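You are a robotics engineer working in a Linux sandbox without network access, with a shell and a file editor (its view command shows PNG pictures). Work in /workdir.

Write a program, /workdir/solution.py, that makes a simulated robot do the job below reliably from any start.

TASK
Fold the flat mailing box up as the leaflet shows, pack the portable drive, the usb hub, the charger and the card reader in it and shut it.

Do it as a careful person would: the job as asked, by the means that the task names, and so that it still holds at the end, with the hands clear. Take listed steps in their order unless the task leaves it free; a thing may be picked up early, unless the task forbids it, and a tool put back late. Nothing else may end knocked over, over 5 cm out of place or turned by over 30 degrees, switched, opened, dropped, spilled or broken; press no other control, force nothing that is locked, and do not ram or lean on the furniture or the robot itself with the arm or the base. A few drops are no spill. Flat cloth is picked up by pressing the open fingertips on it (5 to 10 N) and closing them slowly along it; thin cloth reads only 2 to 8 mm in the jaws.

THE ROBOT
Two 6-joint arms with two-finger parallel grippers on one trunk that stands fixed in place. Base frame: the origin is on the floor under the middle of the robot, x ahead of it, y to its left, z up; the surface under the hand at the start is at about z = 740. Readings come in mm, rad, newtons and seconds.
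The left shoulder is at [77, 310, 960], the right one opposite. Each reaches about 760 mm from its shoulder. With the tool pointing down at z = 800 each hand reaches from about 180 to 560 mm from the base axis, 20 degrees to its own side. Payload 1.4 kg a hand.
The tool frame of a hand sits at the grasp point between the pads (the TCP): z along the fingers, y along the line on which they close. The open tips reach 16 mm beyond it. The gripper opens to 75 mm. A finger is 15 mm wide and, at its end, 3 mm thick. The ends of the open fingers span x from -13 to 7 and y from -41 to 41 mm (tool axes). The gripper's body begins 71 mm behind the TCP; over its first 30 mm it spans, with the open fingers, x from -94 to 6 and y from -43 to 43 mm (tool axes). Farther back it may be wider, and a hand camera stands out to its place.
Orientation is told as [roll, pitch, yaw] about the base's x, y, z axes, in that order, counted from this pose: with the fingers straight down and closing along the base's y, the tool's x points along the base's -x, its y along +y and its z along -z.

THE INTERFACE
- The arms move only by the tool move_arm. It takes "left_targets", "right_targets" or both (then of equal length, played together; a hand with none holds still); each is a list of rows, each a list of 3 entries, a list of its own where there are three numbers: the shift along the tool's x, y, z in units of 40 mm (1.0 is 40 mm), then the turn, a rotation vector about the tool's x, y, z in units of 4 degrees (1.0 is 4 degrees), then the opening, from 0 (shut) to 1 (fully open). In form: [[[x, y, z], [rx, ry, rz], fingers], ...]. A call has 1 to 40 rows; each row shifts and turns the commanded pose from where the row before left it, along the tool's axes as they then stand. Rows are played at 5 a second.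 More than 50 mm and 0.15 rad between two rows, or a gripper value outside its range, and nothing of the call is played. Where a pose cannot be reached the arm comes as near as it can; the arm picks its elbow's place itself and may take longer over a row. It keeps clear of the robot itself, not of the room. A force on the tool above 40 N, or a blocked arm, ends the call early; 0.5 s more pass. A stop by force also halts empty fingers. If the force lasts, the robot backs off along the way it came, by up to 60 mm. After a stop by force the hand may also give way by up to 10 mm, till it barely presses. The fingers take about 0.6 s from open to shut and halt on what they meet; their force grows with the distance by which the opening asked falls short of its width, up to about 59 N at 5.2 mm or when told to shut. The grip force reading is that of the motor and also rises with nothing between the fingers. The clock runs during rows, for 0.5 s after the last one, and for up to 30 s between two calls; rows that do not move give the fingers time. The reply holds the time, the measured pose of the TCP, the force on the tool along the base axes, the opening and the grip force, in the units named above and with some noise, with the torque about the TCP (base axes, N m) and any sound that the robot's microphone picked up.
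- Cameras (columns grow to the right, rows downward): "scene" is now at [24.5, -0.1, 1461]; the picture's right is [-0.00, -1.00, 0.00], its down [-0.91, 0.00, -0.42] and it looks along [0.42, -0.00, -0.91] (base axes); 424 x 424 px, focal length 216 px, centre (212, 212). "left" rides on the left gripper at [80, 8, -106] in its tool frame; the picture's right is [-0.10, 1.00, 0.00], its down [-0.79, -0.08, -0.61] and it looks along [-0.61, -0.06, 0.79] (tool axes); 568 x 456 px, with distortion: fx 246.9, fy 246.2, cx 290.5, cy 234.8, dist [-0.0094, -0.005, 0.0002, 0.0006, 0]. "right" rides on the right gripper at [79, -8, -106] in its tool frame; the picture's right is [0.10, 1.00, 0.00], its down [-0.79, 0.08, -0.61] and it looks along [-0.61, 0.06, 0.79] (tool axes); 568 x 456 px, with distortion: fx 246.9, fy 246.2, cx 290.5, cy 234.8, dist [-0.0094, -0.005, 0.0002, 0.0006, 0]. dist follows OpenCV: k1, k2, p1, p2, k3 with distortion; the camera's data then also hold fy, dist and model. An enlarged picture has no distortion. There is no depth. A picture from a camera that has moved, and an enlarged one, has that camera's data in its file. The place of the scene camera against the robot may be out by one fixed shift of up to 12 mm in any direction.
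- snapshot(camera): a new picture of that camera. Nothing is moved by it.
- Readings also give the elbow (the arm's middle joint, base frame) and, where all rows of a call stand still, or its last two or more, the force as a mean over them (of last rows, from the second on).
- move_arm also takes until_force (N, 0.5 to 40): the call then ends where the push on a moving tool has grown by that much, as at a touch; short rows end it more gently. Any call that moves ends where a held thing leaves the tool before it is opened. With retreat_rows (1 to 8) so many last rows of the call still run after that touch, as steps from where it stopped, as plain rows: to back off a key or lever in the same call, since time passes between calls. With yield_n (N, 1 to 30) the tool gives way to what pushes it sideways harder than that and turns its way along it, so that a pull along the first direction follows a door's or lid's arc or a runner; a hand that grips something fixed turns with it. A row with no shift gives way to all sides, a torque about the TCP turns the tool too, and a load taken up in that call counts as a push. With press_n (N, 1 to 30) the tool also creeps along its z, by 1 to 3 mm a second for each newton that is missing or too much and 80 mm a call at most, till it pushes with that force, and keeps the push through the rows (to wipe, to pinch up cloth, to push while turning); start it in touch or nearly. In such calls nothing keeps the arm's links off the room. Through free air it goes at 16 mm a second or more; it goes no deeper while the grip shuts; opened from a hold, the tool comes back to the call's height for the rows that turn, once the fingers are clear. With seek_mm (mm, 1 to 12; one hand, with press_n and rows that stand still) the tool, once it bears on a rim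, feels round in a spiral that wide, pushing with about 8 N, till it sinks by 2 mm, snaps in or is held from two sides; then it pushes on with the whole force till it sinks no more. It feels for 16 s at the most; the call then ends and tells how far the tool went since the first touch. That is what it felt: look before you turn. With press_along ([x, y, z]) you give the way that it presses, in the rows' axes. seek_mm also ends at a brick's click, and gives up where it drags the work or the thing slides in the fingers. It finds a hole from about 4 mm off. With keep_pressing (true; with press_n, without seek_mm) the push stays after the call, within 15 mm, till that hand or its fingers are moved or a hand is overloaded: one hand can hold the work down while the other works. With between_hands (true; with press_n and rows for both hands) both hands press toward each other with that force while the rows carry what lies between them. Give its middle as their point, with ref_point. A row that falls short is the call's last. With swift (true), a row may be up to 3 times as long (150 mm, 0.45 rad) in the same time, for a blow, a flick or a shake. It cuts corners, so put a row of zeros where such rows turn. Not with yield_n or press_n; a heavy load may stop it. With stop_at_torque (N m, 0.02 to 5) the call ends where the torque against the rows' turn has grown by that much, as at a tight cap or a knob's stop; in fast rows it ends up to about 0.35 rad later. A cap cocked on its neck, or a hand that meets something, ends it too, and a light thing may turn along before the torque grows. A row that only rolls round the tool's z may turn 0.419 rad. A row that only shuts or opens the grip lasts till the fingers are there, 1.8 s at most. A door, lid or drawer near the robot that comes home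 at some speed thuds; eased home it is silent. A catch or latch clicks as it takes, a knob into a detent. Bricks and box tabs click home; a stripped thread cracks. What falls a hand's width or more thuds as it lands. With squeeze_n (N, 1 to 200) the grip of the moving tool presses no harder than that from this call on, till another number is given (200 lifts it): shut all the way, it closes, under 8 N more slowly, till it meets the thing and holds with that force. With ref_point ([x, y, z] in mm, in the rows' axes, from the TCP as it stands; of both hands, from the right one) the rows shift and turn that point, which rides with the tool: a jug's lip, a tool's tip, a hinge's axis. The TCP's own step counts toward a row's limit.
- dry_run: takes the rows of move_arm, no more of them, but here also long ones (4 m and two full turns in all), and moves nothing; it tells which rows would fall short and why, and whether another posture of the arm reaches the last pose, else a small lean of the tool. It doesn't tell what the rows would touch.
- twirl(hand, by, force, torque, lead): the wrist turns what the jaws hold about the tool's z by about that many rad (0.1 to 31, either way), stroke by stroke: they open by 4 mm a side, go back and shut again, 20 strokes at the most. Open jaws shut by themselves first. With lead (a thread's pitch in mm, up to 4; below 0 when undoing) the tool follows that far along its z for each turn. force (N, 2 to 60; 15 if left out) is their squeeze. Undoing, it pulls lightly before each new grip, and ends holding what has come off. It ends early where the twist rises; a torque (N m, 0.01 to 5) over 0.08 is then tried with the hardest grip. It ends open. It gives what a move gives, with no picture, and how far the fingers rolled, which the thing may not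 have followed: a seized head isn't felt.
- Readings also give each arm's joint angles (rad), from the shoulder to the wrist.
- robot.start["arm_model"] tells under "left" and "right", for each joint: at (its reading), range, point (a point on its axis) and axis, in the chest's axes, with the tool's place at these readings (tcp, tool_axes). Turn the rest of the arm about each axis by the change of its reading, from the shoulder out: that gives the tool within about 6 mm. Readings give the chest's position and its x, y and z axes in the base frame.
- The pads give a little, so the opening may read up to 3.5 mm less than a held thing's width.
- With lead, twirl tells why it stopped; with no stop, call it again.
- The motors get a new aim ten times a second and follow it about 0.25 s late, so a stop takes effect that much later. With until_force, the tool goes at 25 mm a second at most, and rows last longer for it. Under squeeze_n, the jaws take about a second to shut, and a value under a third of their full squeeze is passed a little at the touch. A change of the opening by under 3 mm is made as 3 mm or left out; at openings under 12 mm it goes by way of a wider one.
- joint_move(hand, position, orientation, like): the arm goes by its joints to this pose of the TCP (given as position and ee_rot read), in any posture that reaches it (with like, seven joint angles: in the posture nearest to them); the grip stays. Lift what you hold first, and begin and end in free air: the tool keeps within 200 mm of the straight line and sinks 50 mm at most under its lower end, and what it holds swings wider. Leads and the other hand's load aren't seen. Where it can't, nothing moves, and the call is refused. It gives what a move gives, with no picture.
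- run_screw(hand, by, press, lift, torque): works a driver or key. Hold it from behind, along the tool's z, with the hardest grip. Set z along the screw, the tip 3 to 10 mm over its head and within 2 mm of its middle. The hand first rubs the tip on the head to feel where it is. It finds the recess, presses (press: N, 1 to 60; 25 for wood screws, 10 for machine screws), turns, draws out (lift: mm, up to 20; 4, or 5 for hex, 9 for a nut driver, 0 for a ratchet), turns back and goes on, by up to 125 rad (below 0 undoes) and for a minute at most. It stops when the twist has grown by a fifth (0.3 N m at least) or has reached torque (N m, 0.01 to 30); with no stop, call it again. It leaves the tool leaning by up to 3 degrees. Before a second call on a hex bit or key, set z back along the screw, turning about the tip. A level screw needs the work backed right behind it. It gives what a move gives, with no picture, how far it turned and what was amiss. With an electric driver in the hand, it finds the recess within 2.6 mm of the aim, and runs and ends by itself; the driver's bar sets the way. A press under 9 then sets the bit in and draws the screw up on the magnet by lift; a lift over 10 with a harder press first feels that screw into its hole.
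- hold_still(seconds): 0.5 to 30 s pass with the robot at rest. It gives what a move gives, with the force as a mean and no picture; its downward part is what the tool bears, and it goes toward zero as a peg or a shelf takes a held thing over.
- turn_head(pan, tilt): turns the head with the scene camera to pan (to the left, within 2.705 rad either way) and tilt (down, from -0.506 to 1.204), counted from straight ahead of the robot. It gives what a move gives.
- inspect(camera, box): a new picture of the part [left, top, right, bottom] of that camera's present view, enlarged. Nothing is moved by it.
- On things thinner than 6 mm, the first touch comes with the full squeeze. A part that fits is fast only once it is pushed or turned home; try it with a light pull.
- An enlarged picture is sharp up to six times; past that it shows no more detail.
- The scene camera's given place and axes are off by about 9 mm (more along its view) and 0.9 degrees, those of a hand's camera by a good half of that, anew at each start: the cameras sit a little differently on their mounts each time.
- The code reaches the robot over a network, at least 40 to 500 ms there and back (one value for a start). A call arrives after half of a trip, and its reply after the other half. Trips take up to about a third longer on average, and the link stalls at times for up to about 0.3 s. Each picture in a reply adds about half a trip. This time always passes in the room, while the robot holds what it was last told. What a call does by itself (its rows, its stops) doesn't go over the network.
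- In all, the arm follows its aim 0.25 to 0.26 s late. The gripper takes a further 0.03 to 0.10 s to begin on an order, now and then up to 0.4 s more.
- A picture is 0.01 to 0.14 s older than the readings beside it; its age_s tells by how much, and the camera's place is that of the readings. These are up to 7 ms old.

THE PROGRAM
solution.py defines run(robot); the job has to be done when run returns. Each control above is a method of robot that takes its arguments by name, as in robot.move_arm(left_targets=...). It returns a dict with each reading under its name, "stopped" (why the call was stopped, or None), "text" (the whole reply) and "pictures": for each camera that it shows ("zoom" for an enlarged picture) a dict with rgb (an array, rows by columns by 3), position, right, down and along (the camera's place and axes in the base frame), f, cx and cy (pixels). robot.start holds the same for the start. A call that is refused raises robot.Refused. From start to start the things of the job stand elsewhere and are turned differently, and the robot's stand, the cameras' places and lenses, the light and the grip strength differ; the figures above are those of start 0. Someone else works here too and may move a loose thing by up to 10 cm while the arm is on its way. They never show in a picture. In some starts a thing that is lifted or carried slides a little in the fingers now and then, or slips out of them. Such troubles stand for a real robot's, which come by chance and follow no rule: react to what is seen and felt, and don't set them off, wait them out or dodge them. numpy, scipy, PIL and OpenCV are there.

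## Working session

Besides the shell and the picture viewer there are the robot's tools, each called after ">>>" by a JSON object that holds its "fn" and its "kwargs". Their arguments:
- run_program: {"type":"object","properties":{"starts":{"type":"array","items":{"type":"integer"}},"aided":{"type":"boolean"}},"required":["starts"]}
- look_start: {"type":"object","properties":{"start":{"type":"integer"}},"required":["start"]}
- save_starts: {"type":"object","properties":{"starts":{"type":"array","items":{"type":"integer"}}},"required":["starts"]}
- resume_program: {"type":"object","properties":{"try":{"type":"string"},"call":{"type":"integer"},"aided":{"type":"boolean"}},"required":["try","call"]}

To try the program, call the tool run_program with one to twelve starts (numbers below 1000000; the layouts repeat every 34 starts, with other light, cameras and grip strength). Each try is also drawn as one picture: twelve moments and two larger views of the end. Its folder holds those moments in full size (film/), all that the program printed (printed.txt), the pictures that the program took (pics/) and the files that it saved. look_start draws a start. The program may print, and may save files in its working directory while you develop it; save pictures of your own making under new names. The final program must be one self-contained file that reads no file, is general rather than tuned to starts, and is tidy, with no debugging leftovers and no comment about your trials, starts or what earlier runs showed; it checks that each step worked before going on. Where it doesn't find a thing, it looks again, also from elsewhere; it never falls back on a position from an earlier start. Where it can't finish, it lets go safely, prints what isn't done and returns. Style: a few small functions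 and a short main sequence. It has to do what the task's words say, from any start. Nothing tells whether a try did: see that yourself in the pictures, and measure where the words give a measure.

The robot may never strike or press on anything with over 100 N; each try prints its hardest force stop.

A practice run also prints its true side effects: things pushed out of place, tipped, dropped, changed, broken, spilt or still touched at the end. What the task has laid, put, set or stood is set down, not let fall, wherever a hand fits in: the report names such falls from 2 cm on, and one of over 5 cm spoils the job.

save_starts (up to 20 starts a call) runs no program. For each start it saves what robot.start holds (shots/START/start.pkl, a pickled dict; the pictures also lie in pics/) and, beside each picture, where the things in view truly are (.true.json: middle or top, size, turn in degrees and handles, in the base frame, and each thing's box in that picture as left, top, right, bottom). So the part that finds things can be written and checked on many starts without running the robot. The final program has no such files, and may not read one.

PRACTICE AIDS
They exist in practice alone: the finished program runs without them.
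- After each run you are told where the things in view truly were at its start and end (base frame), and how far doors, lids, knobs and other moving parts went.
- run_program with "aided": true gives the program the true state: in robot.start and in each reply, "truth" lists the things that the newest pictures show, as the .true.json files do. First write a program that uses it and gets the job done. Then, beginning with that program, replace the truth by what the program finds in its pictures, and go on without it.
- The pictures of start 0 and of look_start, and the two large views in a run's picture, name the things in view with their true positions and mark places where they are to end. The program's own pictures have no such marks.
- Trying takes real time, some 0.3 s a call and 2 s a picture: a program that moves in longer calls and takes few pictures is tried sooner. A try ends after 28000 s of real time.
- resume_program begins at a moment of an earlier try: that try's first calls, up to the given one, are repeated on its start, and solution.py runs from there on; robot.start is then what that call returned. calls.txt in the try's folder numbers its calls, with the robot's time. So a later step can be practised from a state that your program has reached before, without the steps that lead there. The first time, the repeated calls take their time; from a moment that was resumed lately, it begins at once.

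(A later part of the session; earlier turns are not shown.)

```bash
cd /workdir && cat src/c_see.py
```

```text
# ------------------------------------------------------------------------------------ pictures

CARD_HUE = 0.105


class View:
    """A picture, its camera, and its colours as log(red/green), log(blue/green), log(light)."""

    def __init__(self, picture):
        self.picture = picture
        left, _, right = np.linalg.svd(vec(picture['right'], picture['down'], picture['along']).T)
        self.camera = vec(*picture['position']), left @ right
        rgb = cv2.GaussianBlur(picture['rgb'].astype(np.float32), (0, 0), 0.8) + 1
        self.light = rgb.mean(2)
        self.colour = np.log(np.dstack([rgb[..., 0] / rgb[..., 1], rgb[..., 2] / rgb[..., 1], self.light]))

    def pose_in(self, p, axes):
        return axes.T @ (self.camera[0] - p), axes.T @ self.camera[1]

    def project(self, points, camera=None):
        at, axes = camera or self.camera
        local, picture = (points - at) @ axes, self.picture
        x, y = (local[..., k] / np.maximum(local[..., 2], 1) for k in (0, 1))
        if 'dist' in picture:
            k1, k2, p1, p2, k3 = picture['dist']
            r2 = np.minimum(x * x + y * y, 4)
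            bulge = 1 + k1 * r2 + k2 * r2 ** 2 + k3 * r2 ** 3
            x, y = (x * bulge + 2 * p1 * x * y + p2 * (r2 + 2 * x * x),
                    y * bulge + p1 * (r2 + 2 * y * y) + 2 * p2 * x * y)
        return np.stack([picture['cx'] + picture['f'] * x - 0.5,
                         picture['cy'] + picture.get('fy', picture['f']) * y - 0.5], -1)

    @cached_property
    def tones(self):
        """The colours, counted from the table's."""
        grid = np.stack(np.meshgrid(np.arange(270, 640, 6), np.arange(-280, 280, 6), [TABLE]), -1)
        pixels = self.project(grid.reshape(-1, 3))
        colours = np.stack([sample(self.colour[..., k], pixels) for k in range(3)], -1)
        colours = colours[colours[:, 1] < np.nanpercentile(colours[:, 1], 40) + 0.13]
        near = abs(colours[:, 0] - np.percentile(colours[:, 0], 20)) < 0.03
        return self.colour - np.median(colours[near], 0).astype(np.float32)

    def cover(self, solids, shape, scale=1):
        """Mask of the pixels that convex solids (given by their corners) cover."""
        mask = np.zeros(shape, np.uint8)
        pixels = np.int32(np.round(((self.project(np.concatenate(solids)) + 0.5) * scale - 0.5) * 16))
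        for corners in np.split(pixels, np.cumsum([len(solid) for solid in solids])[:-1]):
            cv2.fillConvexPoly(mask, cv2.convexHull(corners), 1, cv2.LINE_8, 4)
        return mask


def sample(image, pixels, outside=np.nan):
    return map_coordinates(image, [pixels[..., 1], pixels[..., 0]], order=1, cval=outside)


def masked_sum(image, mask):
    return cv2.mean(image, mask)[0] * cv2.countNonZero(mask)


def match(likeness, mask, ring=7):
    """How well a mask fits a map of likeness (1 for, -1 against), near its rim: 1 at best."""
    disc = np.ones((2 * ring + 1,) * 2, np.uint8)
    inner, outer = mask - cv2.erode(mask, disc), cv2.dilate(mask, disc) - mask
    return (cv2.mean(likeness, inner)[0] - cv2.mean(likeness, outer)[0]) / 2


CELL = 4
GRID = np.stack(np.meshgrid(np.arange(0, 950, CELL), np.arange(-550, 550, CELL), [TABLE], indexing='ij'), -1)[:, :, 0]


def from_above(view, image, height=0, outside=-1):
    """An image of a view, laid out on the grid of the table."""
    return np.float32(sample(image, view.project(GRID + height * UP), outside))


def grid_mask(outline, origin=GRID[0, 0], shape=GRID.shape[:2]):
    corners = np.round((outline[:, :2] - origin[:2])[:, ::-1] / CELL * 16)
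    return cv2.fillPoly(np.zeros(shape, np.uint8), [np.int32(corners)], 1, shift=4)


def stamp(outline, yaw):
    """Mask of a turned outline, with its origin in the middle."""
    half = int(np.linalg.norm(outline, axis=1).max() / CELL) + 7
    return grid_mask(outline @ rot(UP, yaw)[:2, :2].T, -CELL * vec(half, half), (2 * half + 1,) * 2)


def search_table(likeness, outline, yaws):
    """The place on the grid where an outline fits a map of likeness best, and how well it fits."""
    found, disc = [], np.ones((9, 9), np.uint8)
    for yaw in yaws:
        mask = stamp(outline, yaw)
        inner, outer = mask - cv2.erode(mask, disc), cv2.dilate(mask, disc) - mask
        pattern = np.float32((mask / mask.sum() + inner / inner.sum()) / 4 - outer / outer.sum() / 2)
        scores = cv2.filter2D(likeness, -1, pattern, borderType=cv2.BORDER_REPLICATE)
        best = np.unravel_index(scores.argmax(), scores.shape)
        found.append((scores[best], *GRID[best][:2], yaw))
    return vec(*max(found)[1:]), max(found)[0]


def card_map(view):
    """1 where a picture shows card, -1 where it shows table, 0 where it shows something else."""
    hue, blue, light = np.moveaxis(view.tones, -1, 0)
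    plain = (light > -1.1) & (hue < 0.36) & (hue > -0.2) & ((blue < 0.1) | (light > -0.4) & (hue < 0.04))
    return np.float32(np.clip((hue / CARD_HUE - 0.5) * 3, -1, 1) * plain)


def dark_lines(view):
    """0 to 1: how much a pixel looks like the dark cut edge of corrugated card."""
    light = view.colour[..., 2]
    ridge = cv2.morphologyEx(light, cv2.MORPH_BLACKHAT, np.ones((7, 7), np.uint8))
    return np.clip(cv2.GaussianBlur(ridge, (0, 0), 1.0) / 0.3, 0, 1)


# ------------------------------------------------------------------------------------ the box

def mirrored(half):
    return half + [(u, -v) for u, v in reversed(half)]


def make_panels():
    """Name: (parent, a point of the crease, the way it points when flat, outline)."""
    panels = {
        'base': (None, (0, 0), U, mirrored([(71.6, 101.6), (-71.6, 101.6)])),
        'front': ('base', (-71.6, 0), -U, mirrored([(-71.6, 102), (-116.6, 102)])),
        'top': ('front', (-116.6, 0), -U, mirrored([(-116.6, 98.5), (-123.3, 98.5)])),
        'inner': ('top', (-123.3, 0), -U, mirrored([(-123.3, 98.5), (-165.5, 96)])),
        'back': ('base', (71.6, 0), U, mirrored([(71.6, 101.5), (117, 101.5)])),
        'lid': ('back', (117, 0), U, mirrored([(117, 98), (251, 98)])),
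        'tuck': ('lid', (251, 0), U, mirrored([(251, 92), (289, 82)]))}
    sided = {
        'side': ('base', (0, 101.6), V, [(-68.2, 101.6), (-68.2, 146.7), (68.2, 146.7), (68.2, 101.6)]),
        'front ear': ('side', (-68.2, 0), -U,
                      [(-68.2, 103.5), (-127.5, 103.5), (-127.5, 134), (-108, 145), (-68.2, 145)]),
        'back ear': ('side', (68.2, 0), U, [(68.2, 104), (122, 105), (122, 135), (104, 145), (68.2, 145)]),
        'wing': ('lid', (0, 97), V, [(123, 97), (124, 102), (129.5, 109.5), (139, 118), (152, 127),
                                     (165, 134.5), (231, 134.5), (245, 97)])}
    for side, (name, (parent, point, out, outline)) in itertools.product(HANDS, sided.items()):
        panels[name, side] = ((parent, side) if parent == 'side' else parent, (point[0], side * point[1]),
                              out * [1, side, 1], [(u, side * v) for u, v in outline])
    return {name: (parent, vec(*point, CARD / 2), np.cross(out, UP),
                   np.array([(u, v, CARD / 2) for u, v in outline]))
            for name, (parent, point, out, outline) in panels.items()}


PANELS = make_panels()
FOLD_LIMITS = dict(front=92, top=95, inner=110, back=92, lid=95, tuck=105)
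# The left half of the flat blank's outline.
BLANK = [(289, 0), (289, 82), (251, 91.5), (251, 98), (245, 98), (231, 134.5), (165, 134.5), (152, 127),
         (139, 118), (129.5, 109.5), (124, 102), (123, 98), (122, 105), (122, 135), (104, 145), (69, 145),
         (69, 146.7), (-69, 146.7), (-69, 145), (-108, 145), (-127.5, 134), (-127.5, 103.5), (-118, 102.5),
         (-118, 98.5), (-165, 96), (-165, 0)]
# Corners of the cut edges that show as dark lines on a panel that stands.
CUT_EDGES = {'side': (1, 2), 'front ear': (2, 3, 4), 'back ear': (2, 3, 4), 'wing': (2, 3, 4, 5, 6, 7)}


def blank_outline(place):
    """Points along the flat blank's upper edge, and the outward normals there."""
    points, normals = [], []
    for start, end in zip(np.array(BLANK[:-1]), np.array(BLANK[1:])):
        length = norm(end - start)
        if length >= 9:
            along = (end - start) / length
            for s, side in itertools.product(np.linspace(2.5, length - 2.5, int(length / 4)), HANDS):
                u, v = start + along * s
                points.append((u, side * v, CARD))
                normals.append((along[1], -side * along[0], 0))
    return placed(place, points), np.array(normals) @ frame(place)[1].T


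def along_line(corners, spacing):
    return np.concatenate([np.linspace(a, b, int(norm(b - a) / spacing) + 2)[:-1]
                           for a, b in zip(corners[:-1], corners[1:])])


class Box:
    """Where the box stands and how far each of its creases is folded."""

    def __init__(self, place, folds=None):
        self.place = vec(*place)
        self.folds = dict.fromkeys(PANELS, 0.0) | (folds or {})

    def poses(self):
        """For each panel, the turn and shift that take it from the flat blank to the base frame."""
        poses = {None: frame(self.place)[::-1]}
        for name, (parent, point, axis, _) in PANELS.items():
            turned, shift = poses[parent]
            folded = turned @ rot(axis, self.folds[name])
            poses[name] = folded, shift + (turned - folded) @ point
        return poses

    def solids(self, poses=None):
        poses, half = poses or self.poses(), UP * CARD / 2
        return [np.r_[outline + half, outline - half] @ poses[name][0].T + poses[name][1]
                for name, (_, _, _, outline) in PANELS.items()]

    def points(self):
        """Points all over the panels."""
        sheets = [along_line(np.r_[solid, solid[:1]][:len(solid) // 2 + 1] * k + (1 - k) * solid.mean(0), 7)
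                  for solid in self.solids() for k in np.linspace(0.1, 1, 7)]
        return np.concatenate(sheets)

    def cut_edges(self, view, poses, names):
        """Pixels along those cut edges of the side walls and the panels named that face the camera."""
        pixels = [np.zeros((0, 2))]
        for name, edge in EDGE_POINTS.items():
            turned, shift = poses[name]
            points = edge @ turned.T + shift
            sight = view.camera[0] - points[0]
            if (name in names or name[0] == 'side') and abs(turned[:, 1] @ sight) > 0.6 * norm(sight):
                pixels.append(view.project(points))
        return np.concatenate(pixels)

    def fit(self, view, unknown=(), moved=False):
        """Fit the place, and the folds named unknown, to a picture; tell how well it fits."""
        cards, lines = cv2.resize(card_map(view), None, fx=2, fy=2), dark_lines(view)
        names = list(unknown)

        def score(numbers):
            if any(angle > FOLD_LIMITS.get(name, 130) for name, angle in zip(names, numbers[3:])):
                return -np.inf
            box = Box(numbers[:3], self.folds | dict(zip(names, numbers[3:])))
            poses = box.poses()
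            outline = masked_sum(cards, view.cover(box.solids(poses), cards.shape, 2))
            return outline + 25 * sample(lines, box.cut_edges(view, poses, names), 0).sum()

        numbers = np.r_[self.place, [self.folds[name] for name in names]]
        numbers[:3] = climb(lambda place: score(np.r_[place, numbers[3:]]), numbers[:3],
                            vec(8, 8, 3) * (4 if moved else 1), 4 if moved else 2)[0]
        for k in range(3, len(numbers)):
            tries = [np.r_[numbers[:k], angle, numbers[k + 1:]] for angle in np.arange(0, 121, 4)]
            numbers = max([numbers] + tries, key=score)
        numbers = climb(score, numbers, [2, 2, 0.8] + [4] * len(names), 3)[0]
        self.place = numbers[:3]
        self.folds.update(zip(names, numbers[3:]))
        return match(cards, view.cover(self.solids(), cards.shape, 2), 12)


EDGE_POINTS = {(name, side): along_line(PANELS[name, side][3][list(corners)], 3)
               for name, corners in CUT_EDGES.items() for side in HANDS}


# ------------------------------------------------------------------------------------ the devices

def rectangle(length, width):
    return np.array(mirrored([(length / 2, width / 2), (-length / 2, width / 2)]))


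@dataclass(frozen=True)
class Device:
    """A thing to pack: its size, its colour against the table's, and its place in the box."""
    name: str
    length: float
    width: float
    height: float
    tone: tuple
    slot: tuple

    def outline(self):
        return rectangle(self.length, self.width)

    def solid(self, place):
        return placed(place, [(*corner, z) for z in (0, self.height) for corner in self.outline()])

    def mask(self, *places):
        """The cells of the table's grid that it covers at a place, or on the straight way between two."""
        corners = np.concatenate([self.solid(place)[:4, :2] for place in places])
        return grid_mask(cv2.convexHull(np.float32(corners))[:, 0]) > 0

    def points(self, place):
        across = [np.linspace(-size / 2, size / 2, int(size / 6) + 2) for size in (self.length, self.width)]
        return placed(place, np.stack(np.meshgrid(*across, (2, 9, self.height)), -1).reshape(-1, 3))

    def likeness(self, view):
        """1 where a picture has the device's colour and -1 where it has not."""
        tones, tone = view.tones[..., :len(self.tone)], vec(*self.tone)
        share = tones @ tone / (tone @ tone)
        astray = np.linalg.norm(tones - share[..., None] * tone, axis=-1) / norm(tone)
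        likeness = np.clip(6 * (share - 0.45), -1, 1) - np.clip(10 * (astray / np.maximum(share, 1) - 0.18), 0, 2)
        return np.float32(np.maximum(likeness, -1))

    def find(self, view, near=None):
        """Its place in a picture, searched for all over unless it is known nearly, and how well it fits."""
        likeness = self.likeness(view)
        if near is None:
            near = search_table(from_above(view, likeness, self.height), self.outline(), range(0, 180, 15))[0]
        likeness = cv2.resize(likeness, None, fx=2, fy=2)

        def mask(place):
            return view.cover([self.solid(place)], likeness.shape, 2)

        place = climb(lambda place: masked_sum(likeness, mask(place)), near, (4, 4, 6), 3)[0]
        pixels = view.project(self.solid(place))
        is_whole = np.all((pixels > 5) & (pixels < np.subtract(view.light.shape[::-1], 5)))
        return place, match(likeness, mask(place), 10) * is_whole


DEVICES = (Device('portable drive', 84, 54, 17, (-0.08, 0.21, -0.92), (6, 54, 0)),
           Device('usb hub', 86, 32, 18, (0.83, 0.14), (6, -1, 0)),
           Device('charger', 52, 40, 20, (-0.84, 0.2), (33, -55, 90)),
           Device('card reader', 66, 40, 16, (0.49, -0.53), (-22, -58, 90)))
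```

```bash
cd /workdir && cat src/d_rig.py src/e_calibrate.py src/f_hold.py
```

```text
# ------------------------------------------------------------------------------------ the robot

WORLD = vec(0, 0, 0)


class Rig:
    """The robot and the box. Aims are told in the box frame unless another place is given."""

    def __init__(self, robot):
        self.robot, self.reply = robot, robot.start
        self.arms = {side: Arm(side, robot.start) for side in HANDS}
        self.box = Box(WORLD)
        self.scene = View(robot.start['pictures']['scene'])
        self.scene_fix = np.zeros(3), np.eye(3)
        self.clicks = 0

    def joints(self, side):
        return self.arms[side].joints(*self.arms[side].read(self.reply))

    def opening(self, side):
        return self.reply[HANDS[side] + '_opening']

    def aim(self, side):
        return self.arms[side].aim.into(self.box.place)

    def tip(self, side):
        """Where the aimed point of a hand has got to."""
        p, axes = self.arms[side].true_pose(self.joints(side))
        return seen_from(self.box.place, p + axes @ self.arms[side].aim.at)

    def can(self, side, *aims):
        return all(self.arms[side].can(aim.out_of(self.box.place)) for aim in aims)

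    def first_reachable(self, side, aims, rise=60):
        for aim in aims:
            if self.can(side, aim, aim.but(p=aim.p + rise * UP, F=NO_FORCE)):
                return aim
        raise Trouble(f'the {HANDS[side]} hand cannot reach')

    def play(self, poses, **options):
        """Move hands through poses; one that has fewer rows waits at its last."""
        rows = {side: self.arms[side].rows(own) for side, own in poses.items()}
        count = max(map(len, rows.values()))
        for own in rows.values():
            (_, _, fingers), end = own[-1]
            own += [([[0, 0, 0], [0, 0, 0], fingers], end)] * (count - len(own))
        for first in range(0, count, 40):
            targets = {}
            for side, own in rows.items():
                targets[HANDS[side] + '_targets'] = [row for row, _ in own[first:first + 40]]
                self.arms[side].told = own[first:first + 40][-1][1]
            self.reply = self.robot.move_arm(**targets, **options)
            self.clicks += self.reply['text'].count('click')
            if self.reply['stopped'] or 'out of reach' in self.reply['text']:
                for side in rows:
                    self.arms[side].take_up(self.reply, self.arms[side].told[2])
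                raise Trouble(self.reply['stopped'] or 'a pose was out of reach')

    def move_both(self, goals, step=30, turn=6, force_step=2.5, slack=25, **options):
        """Take each hand through its goals, all in the same time."""
        ways = {side: interpolate(self.aim(side), own, step, turn, force_step) for side, own in goals.items()}
        count = max(map(len, ways.values()))
        ways = {side: [way[(k * len(way) - 1) // count].out_of(self.box.place) for k in range(1, count + 1)]
                for side, way in ways.items()}
        self.play({side: self.arms[side].commands(way) for side, way in ways.items()}, **options)
        for side in goals:
            if norm(self.aim(side).p - self.tip(side)) > slack:
                raise Trouble(f'the {HANDS[side]} hand is not where it should be')

    def move(self, side, *goals, **options):
        self.move_both({side: goals}, **options)

    def swing_joints(self, goals):
        """Go by the joints, through free air; goals are pairs of joint angles and opening."""
        self.play({side: self.arms[side].swing(*goal) for side, goal in goals.items()})
        for side, (joints, _) in goals.items():
            self.arms[side].rest_at(joints)

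    def swing(self, aims):
        solved = {side: self.arms[side].solve(aim.out_of(self.box.place)) for side, aim in aims.items()}
        if min(room for _, _, room in solved.values()) < 0.02:
            raise Trouble('a hand cannot reach')
        self.swing_joints({side: (solved[side][0], aim.g) for side, aim in aims.items()})
        for side, aim in aims.items():
            self.arms[side].aim = aim.out_of(self.box.place)

    def park(self, *sides):
        """Take the hands out of the scene camera's way."""
        goals = {}
        for side in sides or HANDS:
            arm, home = self.arms[side], vec(250, 390 * side, 985)
            if norm(arm.told[0] - home) > 1:
                goals[side] = arm.joints(home, tool(yaw=20 * side)), arm.told[2]
        if goals:
            self.swing_joints(goals)

    def let_go(self):
        """Ease off, open what grips, draw back along the fingers and make the commands known again."""
        for side, arm in self.arms.items():
            p, axes = arm.read(self.reply)
            opening = arm.told[2] if self.opening(side) < 1.5 else min(75, self.opening(side) + 12)
            back = p - 50 * axes[:, 2]
            way = [(p, axes, opening)] * 4 + [(back, axes, opening), (back + 70 * UP, axes, opening)]
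            if p[2] < TABLE + 200:
                with suppress(Trouble):
                    self.play({side: way}, squeeze_n=200)
            with suppress(self.robot.Refused):
                self.reply = self.robot.joint_move(
                    hand=arm.name, position=self.reply[arm.name + '_position'],
                    orientation=self.reply[arm.name + '_ee_rot'], like=self.reply[arm.name + '_joint angles'])
            arm.take_up(self.reply, opening)
        with suppress(Trouble):
            self.park()

    def scene_view(self, points=None):
        """A picture of the scene camera, enlarged to the points if any are given."""
        self.park()
        if points is None:
            view = self.scene = View(self.robot.snapshot(camera='scene')['pictures']['scene'])
        else:
            pixels, size = self.scene.project(points), len(self.scene.light)
            half = min(np.ptp(pixels, axis=0).max() / 2 + 12, size / 2)
            middle = np.clip((pixels.min(0) + pixels.max(0)) / 2, half, size - half)
            part = [int(x) for x in (*(middle - half), *(middle + half))]
            view = View(self.robot.inspect(camera='scene', box=part)['pictures']['zoom'])
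        view.camera = view.camera[0] + self.scene_fix[0], self.scene_fix[1] @ view.camera[1]
        return view

    def hand_view(self, side):
        self.reply = self.robot.hold_still(seconds=0.5)
        view = View(self.robot.snapshot(camera=HANDS[side])['pictures'][HANDS[side]])
        view.camera = self.arms[side].true_camera(self.joints(side))
        return view

    def look(self, *unknown):
        """Find the box again, and the angles of the creases named."""
        for attempt in range(4):
            before = self.box.place
            view = self.scene_view(np.concatenate(self.box.solids()) if attempt != 1 else table_corners())
            if self.box.fit(view, unknown, moved=attempt == 1) > 0.45 and norm(self.box.place - before) < 25:
                return view
        raise GiveUp('finding the box')


def table_corners():
    return np.array(list(itertools.product((200, 700), (-410, 410), [TABLE])))


def attempt(rig, what, act, unknown=()):
    """Try a step, let go if it goes wrong, and look at the box afterwards."""
    try:
        act()
    except Trouble as trouble:
        print(f'{what}: {trouble}')
        rig.let_go()
    rig.look(*unknown)


# ------------------------------------------------------------------------------------ calibration
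# The flat blank is a pattern of known shape. The scene camera and both hand cameras are matched to
# its outline, which ties the arms, the cameras and the table together.

def find_edges(view, pixels, normals, reach):
    """How far along each normal the card ends, and how clear that edge is."""
    steps = np.arange(-reach - 4, reach + 4.01, 0.5)
    lines, across = pixels[:, None] + normals[:, None] * steps[:, None], normals[:, None, ::-1] * [1, -1]
    hue = np.mean([sample(view.colour[..., 0], lines + across * k) for k in (-1.5, 0, 1.5)], 0)
    drop = convolve1d(np.nan_to_num(hue), np.r_[-np.ones(6), 0, np.ones(6)] / 6, axis=1)
    light = sample(view.light, lines, 0)
    even = minimum_filter1d(light, 15) > np.maximum(0.6 * maximum_filter1d(light, 15), 45)
    drop = np.where(even & (abs(steps) <= reach) & (drop < 0.2), drop, 0)
    best = np.clip(np.argmax(drop * (1 - 0.3 * (steps / reach) ** 2), 1), 1, len(steps) - 2)
    before, peak, after = (drop[np.arange(len(pixels)), best + k] for k in (-1, 0, 1))
    between = np.clip((before - after) / 2 / np.minimum(before - 2 * peak + after, -1e-9), -1, 1)
    return steps[best] + 0.5 * between * ((before > 0) & (after > 0)), peak


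@dataclass
class Edges:
    """Points of the blank's outline, the pixels where a view shows them and the edge's normals there."""
    view: View
    points: np.ndarray
    pixels: np.ndarray
    normals: np.ndarray

    def misses(self, camera, points=None):
        shown = self.view.project(self.points if points is None else points, camera)
        return ((shown - self.pixels) * self.normals).sum(1)

    def only(self, keep):
        return Edges(self.view, self.points[keep], self.pixels[keep], self.normals[keep])


def match_blank(view, place, reaches):
    """Move a view's camera till the blank's outline lies on the picture's edges; give those edges."""
    points, outward = blank_outline(place)
    (at, axes), change = view.camera, np.zeros(6)

    def camera(change):
        return at + change[:3], rot(change[3:], 0.3) @ axes

    for reach in reaches:
        pixels = view.project(points)
        normals = (view.project(points + np.cross(UP, outward)) - pixels)[:, ::-1] * [1, -1]
        normals /= np.linalg.norm(normals, axis=1)[:, None] + 1e-9
        normals *= np.sign(((view.project(points + outward) - pixels) * normals).sum(1))[:, None]
        offsets, clearness = find_edges(view, pixels, normals, reach)
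        edges = Edges(view, points, pixels + normals * offsets[:, None], normals).only(clearness > 0.055)
        change = least_squares(lambda x: np.r_[edges.misses(camera(x)), x / 30], change,
                               loss='cauchy', f_scale=max(0.7, reach / 5)).x
        view.camera = camera(change)
    near = abs(edges.misses(view.camera)) < 1.2
    return edges.only(near) if near.sum() > max(90, 0.8 * len(near)) else None


def point_camera(view, place):
    """Turn a view's camera, by up to 13 degrees, till the blank's outline lies near the card's edges."""
    points, outward = (part[::3] for part in blank_outline(place))
    lit = cv2.erode(view.light, np.ones((5, 5))) > 50
    hue = np.where(lit, cv2.GaussianBlur(view.colour[..., 0], (0, 0), 2), np.nan)

    def score(camera):
        inner, outer = (sample(hue, view.project(points + k * outward, camera)) for k in (-9, 9))
        return np.where(inner - outer < 0.2, np.clip(inner - outer, -0.05, 0.1), 0).sum()

    turns = itertools.product(np.arange(-13, 13.1, 1.3), np.arange(-13, 13.1, 1.3), range(-9, 10, 3))
    view.camera = max(((view.camera[0], view.camera[1] @ rot(turn)) for turn in turns), key=score)


def finger_end(side):
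    return vec(6, 38.6 * side, 16)


def find_fingertip(view, mount, side):
    """The pixel where an open finger ends in its own camera's picture, or nan."""
    guess, root = (view.project(finger_end(side) + vec(0, 2.2 * side, -24) * k, mount) for k in (0, 1))
    along = (guess - root) / norm(guess - root)
    across = vec(-along[1], along[0])
    s, t = np.meshgrid(np.arange(-45, 28, 0.25), np.arange(-30, 30, 0.25), indexing='ij')
    red = cv2.GaussianBlur(np.float32(view.picture['rgb'][..., 0]), (0, 0), 0.5)
    patch = sample(red, guess + s[..., None] * along + t[..., None] * across)
    dark, bright = np.percentile(patch[:40], 15), np.median(patch[-100:])
    labels = cv2.connectedComponents(np.uint8(patch < (dark + bright) / 2))[1]
    finger = labels == np.bincount(labels[0], minlength=2)[1:].argmax() + 1
    width = finger.sum(1)
    end = np.nonzero(width >= 8)[0].max(initial=0)
    if bright < 1.7 * dark or not 40 <= end <= len(width) - 8 or width[end - 20] > 50 or width[end - 39] > 70:
        return vec(np.nan, np.nan)
    rows = slice(end - 14, end - 4)
    return guess + along * s[end, 0] + across * t[rows][finger[rows]].mean()


def fit_arm(arm, sights):
    """Find the errors of an arm that explain what its camera saw: the blank, and its own fingertips."""
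    view, loads = sights[0][1].view, [arm.load(joints) for joints, _, _ in sights]
    tips = [tips for _, _, tips in sights if np.isfinite(tips).all()]

    def misses(errors):
        parts = [errors / ERROR_SIZE]
        for (joints, edges, _), load in zip(sights, loads):
            parts.append(edges.misses(arm.true_camera(joints, errors, load)) * 4.5 / len(edges.points) ** 0.5)
        if tips:
            ends = view.project(np.array([finger_end(side) for side in HANDS]), arm.true_mount(errors))
            parts.append((ends - np.median(tips, 0)).ravel() / 0.15)
        return np.concatenate(parts)

    fit = least_squares(misses, arm.errors, x_scale=ERROR_SIZE, max_nfev=12)
    arm.errors = fit.x
    return np.sqrt(2 * fit.cost / len(sights))


def viewing_poses(arm, place, chance):
    """Joint angles of varied poses over the table from which the hand's camera sees much of the blank."""
    points, poses = blank_outline(place)[0], []
    while len(poses) < 22:
        p = chance.uniform((290, -120, TABLE + 85), (500, 120, TABLE + 140))
        yaw, pitch, roll = chance.uniform((-110, -25, -30), (110, 30, 30))
        axes = tool(0, pitch, yaw - 30 * arm.side) @ rot(U, roll)
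        camera = p + axes @ arm.mount[0]
        x, y, z = ((points - camera) @ axes @ arm.mount[1]).T
        in_sight = np.sum((abs(x) < z) & (y < 0.25 * z) & (y > -0.85 * z))
        if (in_sight >= (170 if poses else 220) and camera[0] > 220 and (p + axes @ WRIST)[0] < 560
                and arm.can(Aim(p, axes, 75, at=np.zeros(3)), 0.2)):
            poses.append(arm.joints(p, axes))
    return poses[:1] + sorted(poses[1:], key=lambda joints: joints[5])


def calibrate_arm(rig, side, chance):
    arm, sights = rig.arms[side], []
    arm.errors = np.zeros(len(ERROR_SIZE))
    for joints in viewing_poses(arm, rig.box.place, chance):
        rig.swing_joints({side: (joints, 75)})
        view = rig.hand_view(side)
        if len(sights) < 2:
            point_camera(view, rig.box.place)
        edges = match_blank(view, rig.box.place, (20, 12, 6, 3))
        if edges:
            sights.append((rig.joints(side), edges, [find_fingertip(view, arm.mount, k) for k in HANDS]))
            if len(sights) < 5:
                fit_arm(arm, sights)
    return len(sights) >= 14 and fit_arm(arm, sights) < 12


def locate_blank(rig):
    """Find the blank with the scene camera, turning the head if it has to."""
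    for pan, tilt in ((0, 1.0), (0, 1.1), (0.2, 1.0), (-0.2, 1.0)):
        rig.robot.turn_head(pan=pan, tilt=tilt)
        view = rig.scene_view()
        place, score = search_table(from_above(view, card_map(view)), np.array(mirrored(BLANK)), range(-60, 61, 2))
        view, rig.box = rig.scene_view(blank_outline(place)[0]), Box(place)
        rig.box.fit(view)
        at, axes = view.camera
        if score > 0.4 and match_blank(view, rig.box.place, (10, 6, 3)):
            rig.scene_fix = view.camera[0] - at, view.camera[1] @ axes.T
            return
    raise GiveUp('finding the flat box')


def calibrate(rig):
    """Calibrate the scene camera and each arm; an arm is done again if the blank moved meanwhile."""
    locate_blank(rig)
    rig.look()
    chance = np.random.default_rng(2)
    for side in HANDS:
        for _ in range(3):
            before, good = rig.box.place, calibrate_arm(rig, side, chance)
            rig.look()
            if good and norm(rig.box.place - before) < 2:
                break
        else:
            raise GiveUp(f'calibrating the {HANDS[side]} arm')
    middles = {arm: arm.joints(vec(360, 0, TABLE + 40), DOWN) for arm in rig.arms.values()}
    shift = np.mean([arm.chain(j)[0] - arm.true_pose(j)[0] for arm, j in middles.items()], 0) * [1, 1, 0]
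    for arm in rig.arms.values():
        arm.errors[6:9] += shift
    rig.scene_fix = rig.scene_fix[0] + shift, rig.scene_fix[1]
    rig.box.place = rig.box.place + shift


# ------------------------------------------------------------------------------------ holding the box

SIDE_WALL = 101.6
RIM = 46.3


def leaning(side, lean, pitch, turn=0):
    """Axes of a hand that leans out to its own side, for a box that is turned by -turn."""
    return rot(UP, turn) @ tool(side * lean, pitch)


def reach_over(rig, side, point, force, lean, pitch, turn=0):
    """Bring the shut fingers over a point, leaning more if need be; give the aim that presses on it."""
    tilts = [leaning(side, lean + more, pitch - more, turn) for more in range(0, 21, 2)]
    corners = [TIP + np.clip(-10 * axes[2], -1, 1) * [7, 2.5, 0] for axes in tilts]
    aim = rig.first_reachable(side, [Aim(point, axes, 0, -force * UP, at) for axes, at in zip(tilts, corners)])
    rig.swing({side: aim.but(p=(*aim.p[:2], 75), F=NO_FORCE)})
    return aim


def hold_down(rig, side, *how):
    aim = reach_over(rig, side, *how)
    rig.move(side, aim.but(p=aim.p + 9 * UP, F=NO_FORCE))
    rig.move(side, aim.but(F=NO_FORCE), aim, step=10, force_step=4)


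def lift_off(rig, side):
    rig.move(side, dict(F=NO_FORCE), vec(*rig.aim(side).p[:2], 80), force_step=5)


def come_down(rig, side, aim, height=50):
    rig.swing({side: aim.shifted(height * UP)})
    rig.move(side, aim, slack=10)


def touch_table(rig, side, aim, slide):
    """Set the shut fingers on the table and draw them a little along it; tell the height felt."""
    come_down(rig, side, aim.shifted(10 * UP), 60)
    rig.move(side, aim.but(p=aim.p + slide / 6, F=-4 * UP), aim.p + slide, step=8)
    return rig.tip(side)[2]


def wall_axes(side, angle):
    """The way up a side wall, and the way square to it into the box."""
    c, s = cos_sin(angle)
    return vec(0, side * c, s), vec(0, -side * s, c)


def side_grip(side, u=0, angle=84):
    return Aim(vec(u, side * SIDE_WALL, CARD / 2) + 22 * wall_axes(side, angle)[0], leaning(side, 90 - angle, -8), 38)


FRONT_GRIP = Aim((-68, -15, 28), tool(-24, yaw=90), 34)


def grip_wall(rig, side, aim, force=0):
    come_down(rig, side, aim)
    rig.move(side, dict(g=0))
    if not 1 < rig.opening(side) < 12:
        raise Trouble('the fingers missed the wall')
    rig.move(side, dict(F=-force * UP))


def release_wall(rig, side):
    rig.move(side, dict(F=NO_FORCE), *[dict(g=30)] * 3, rig.aim(side).p + 55 * UP)


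def way_between(places):
    """Places of the box in small steps."""
    counts = [int(max(norm((b - a)[:2]) / 12, abs(b - a)[2] / 4.5)) + 2 for a, b in zip(places, places[1:])]
    return np.concatenate([np.linspace(a, b, n)[1:] for a, b, n in zip(places, places[1:], counts)])


def slide_box(rig, *goals):
    """Take the box by a wall that stands and slide it over the table."""
    way = way_between([rig.box.place, *map(np.array, goals)])
    grips = [(RIGHT, FRONT_GRIP)] if is_rolled(rig.box) else []
    grips += [(side, side_grip(side, u)) for u in (0, -30, 30) for side in HANDS if side_is_up(rig.box, side)]
    for side, grip in grips:
        if rig.can(side, grip, grip.shifted(50 * UP)) and all(rig.arms[side].can(grip.out_of(x)) for x in way):
            grip_wall(rig, side, grip)
            rig.play({side: rig.arms[side].commands([grip.but(g=0).out_of(place) for place in way])})
            rig.box.place = way[-1]
            release_wall(rig, side)
            return
    raise Trouble('no hand can slide the box')
```

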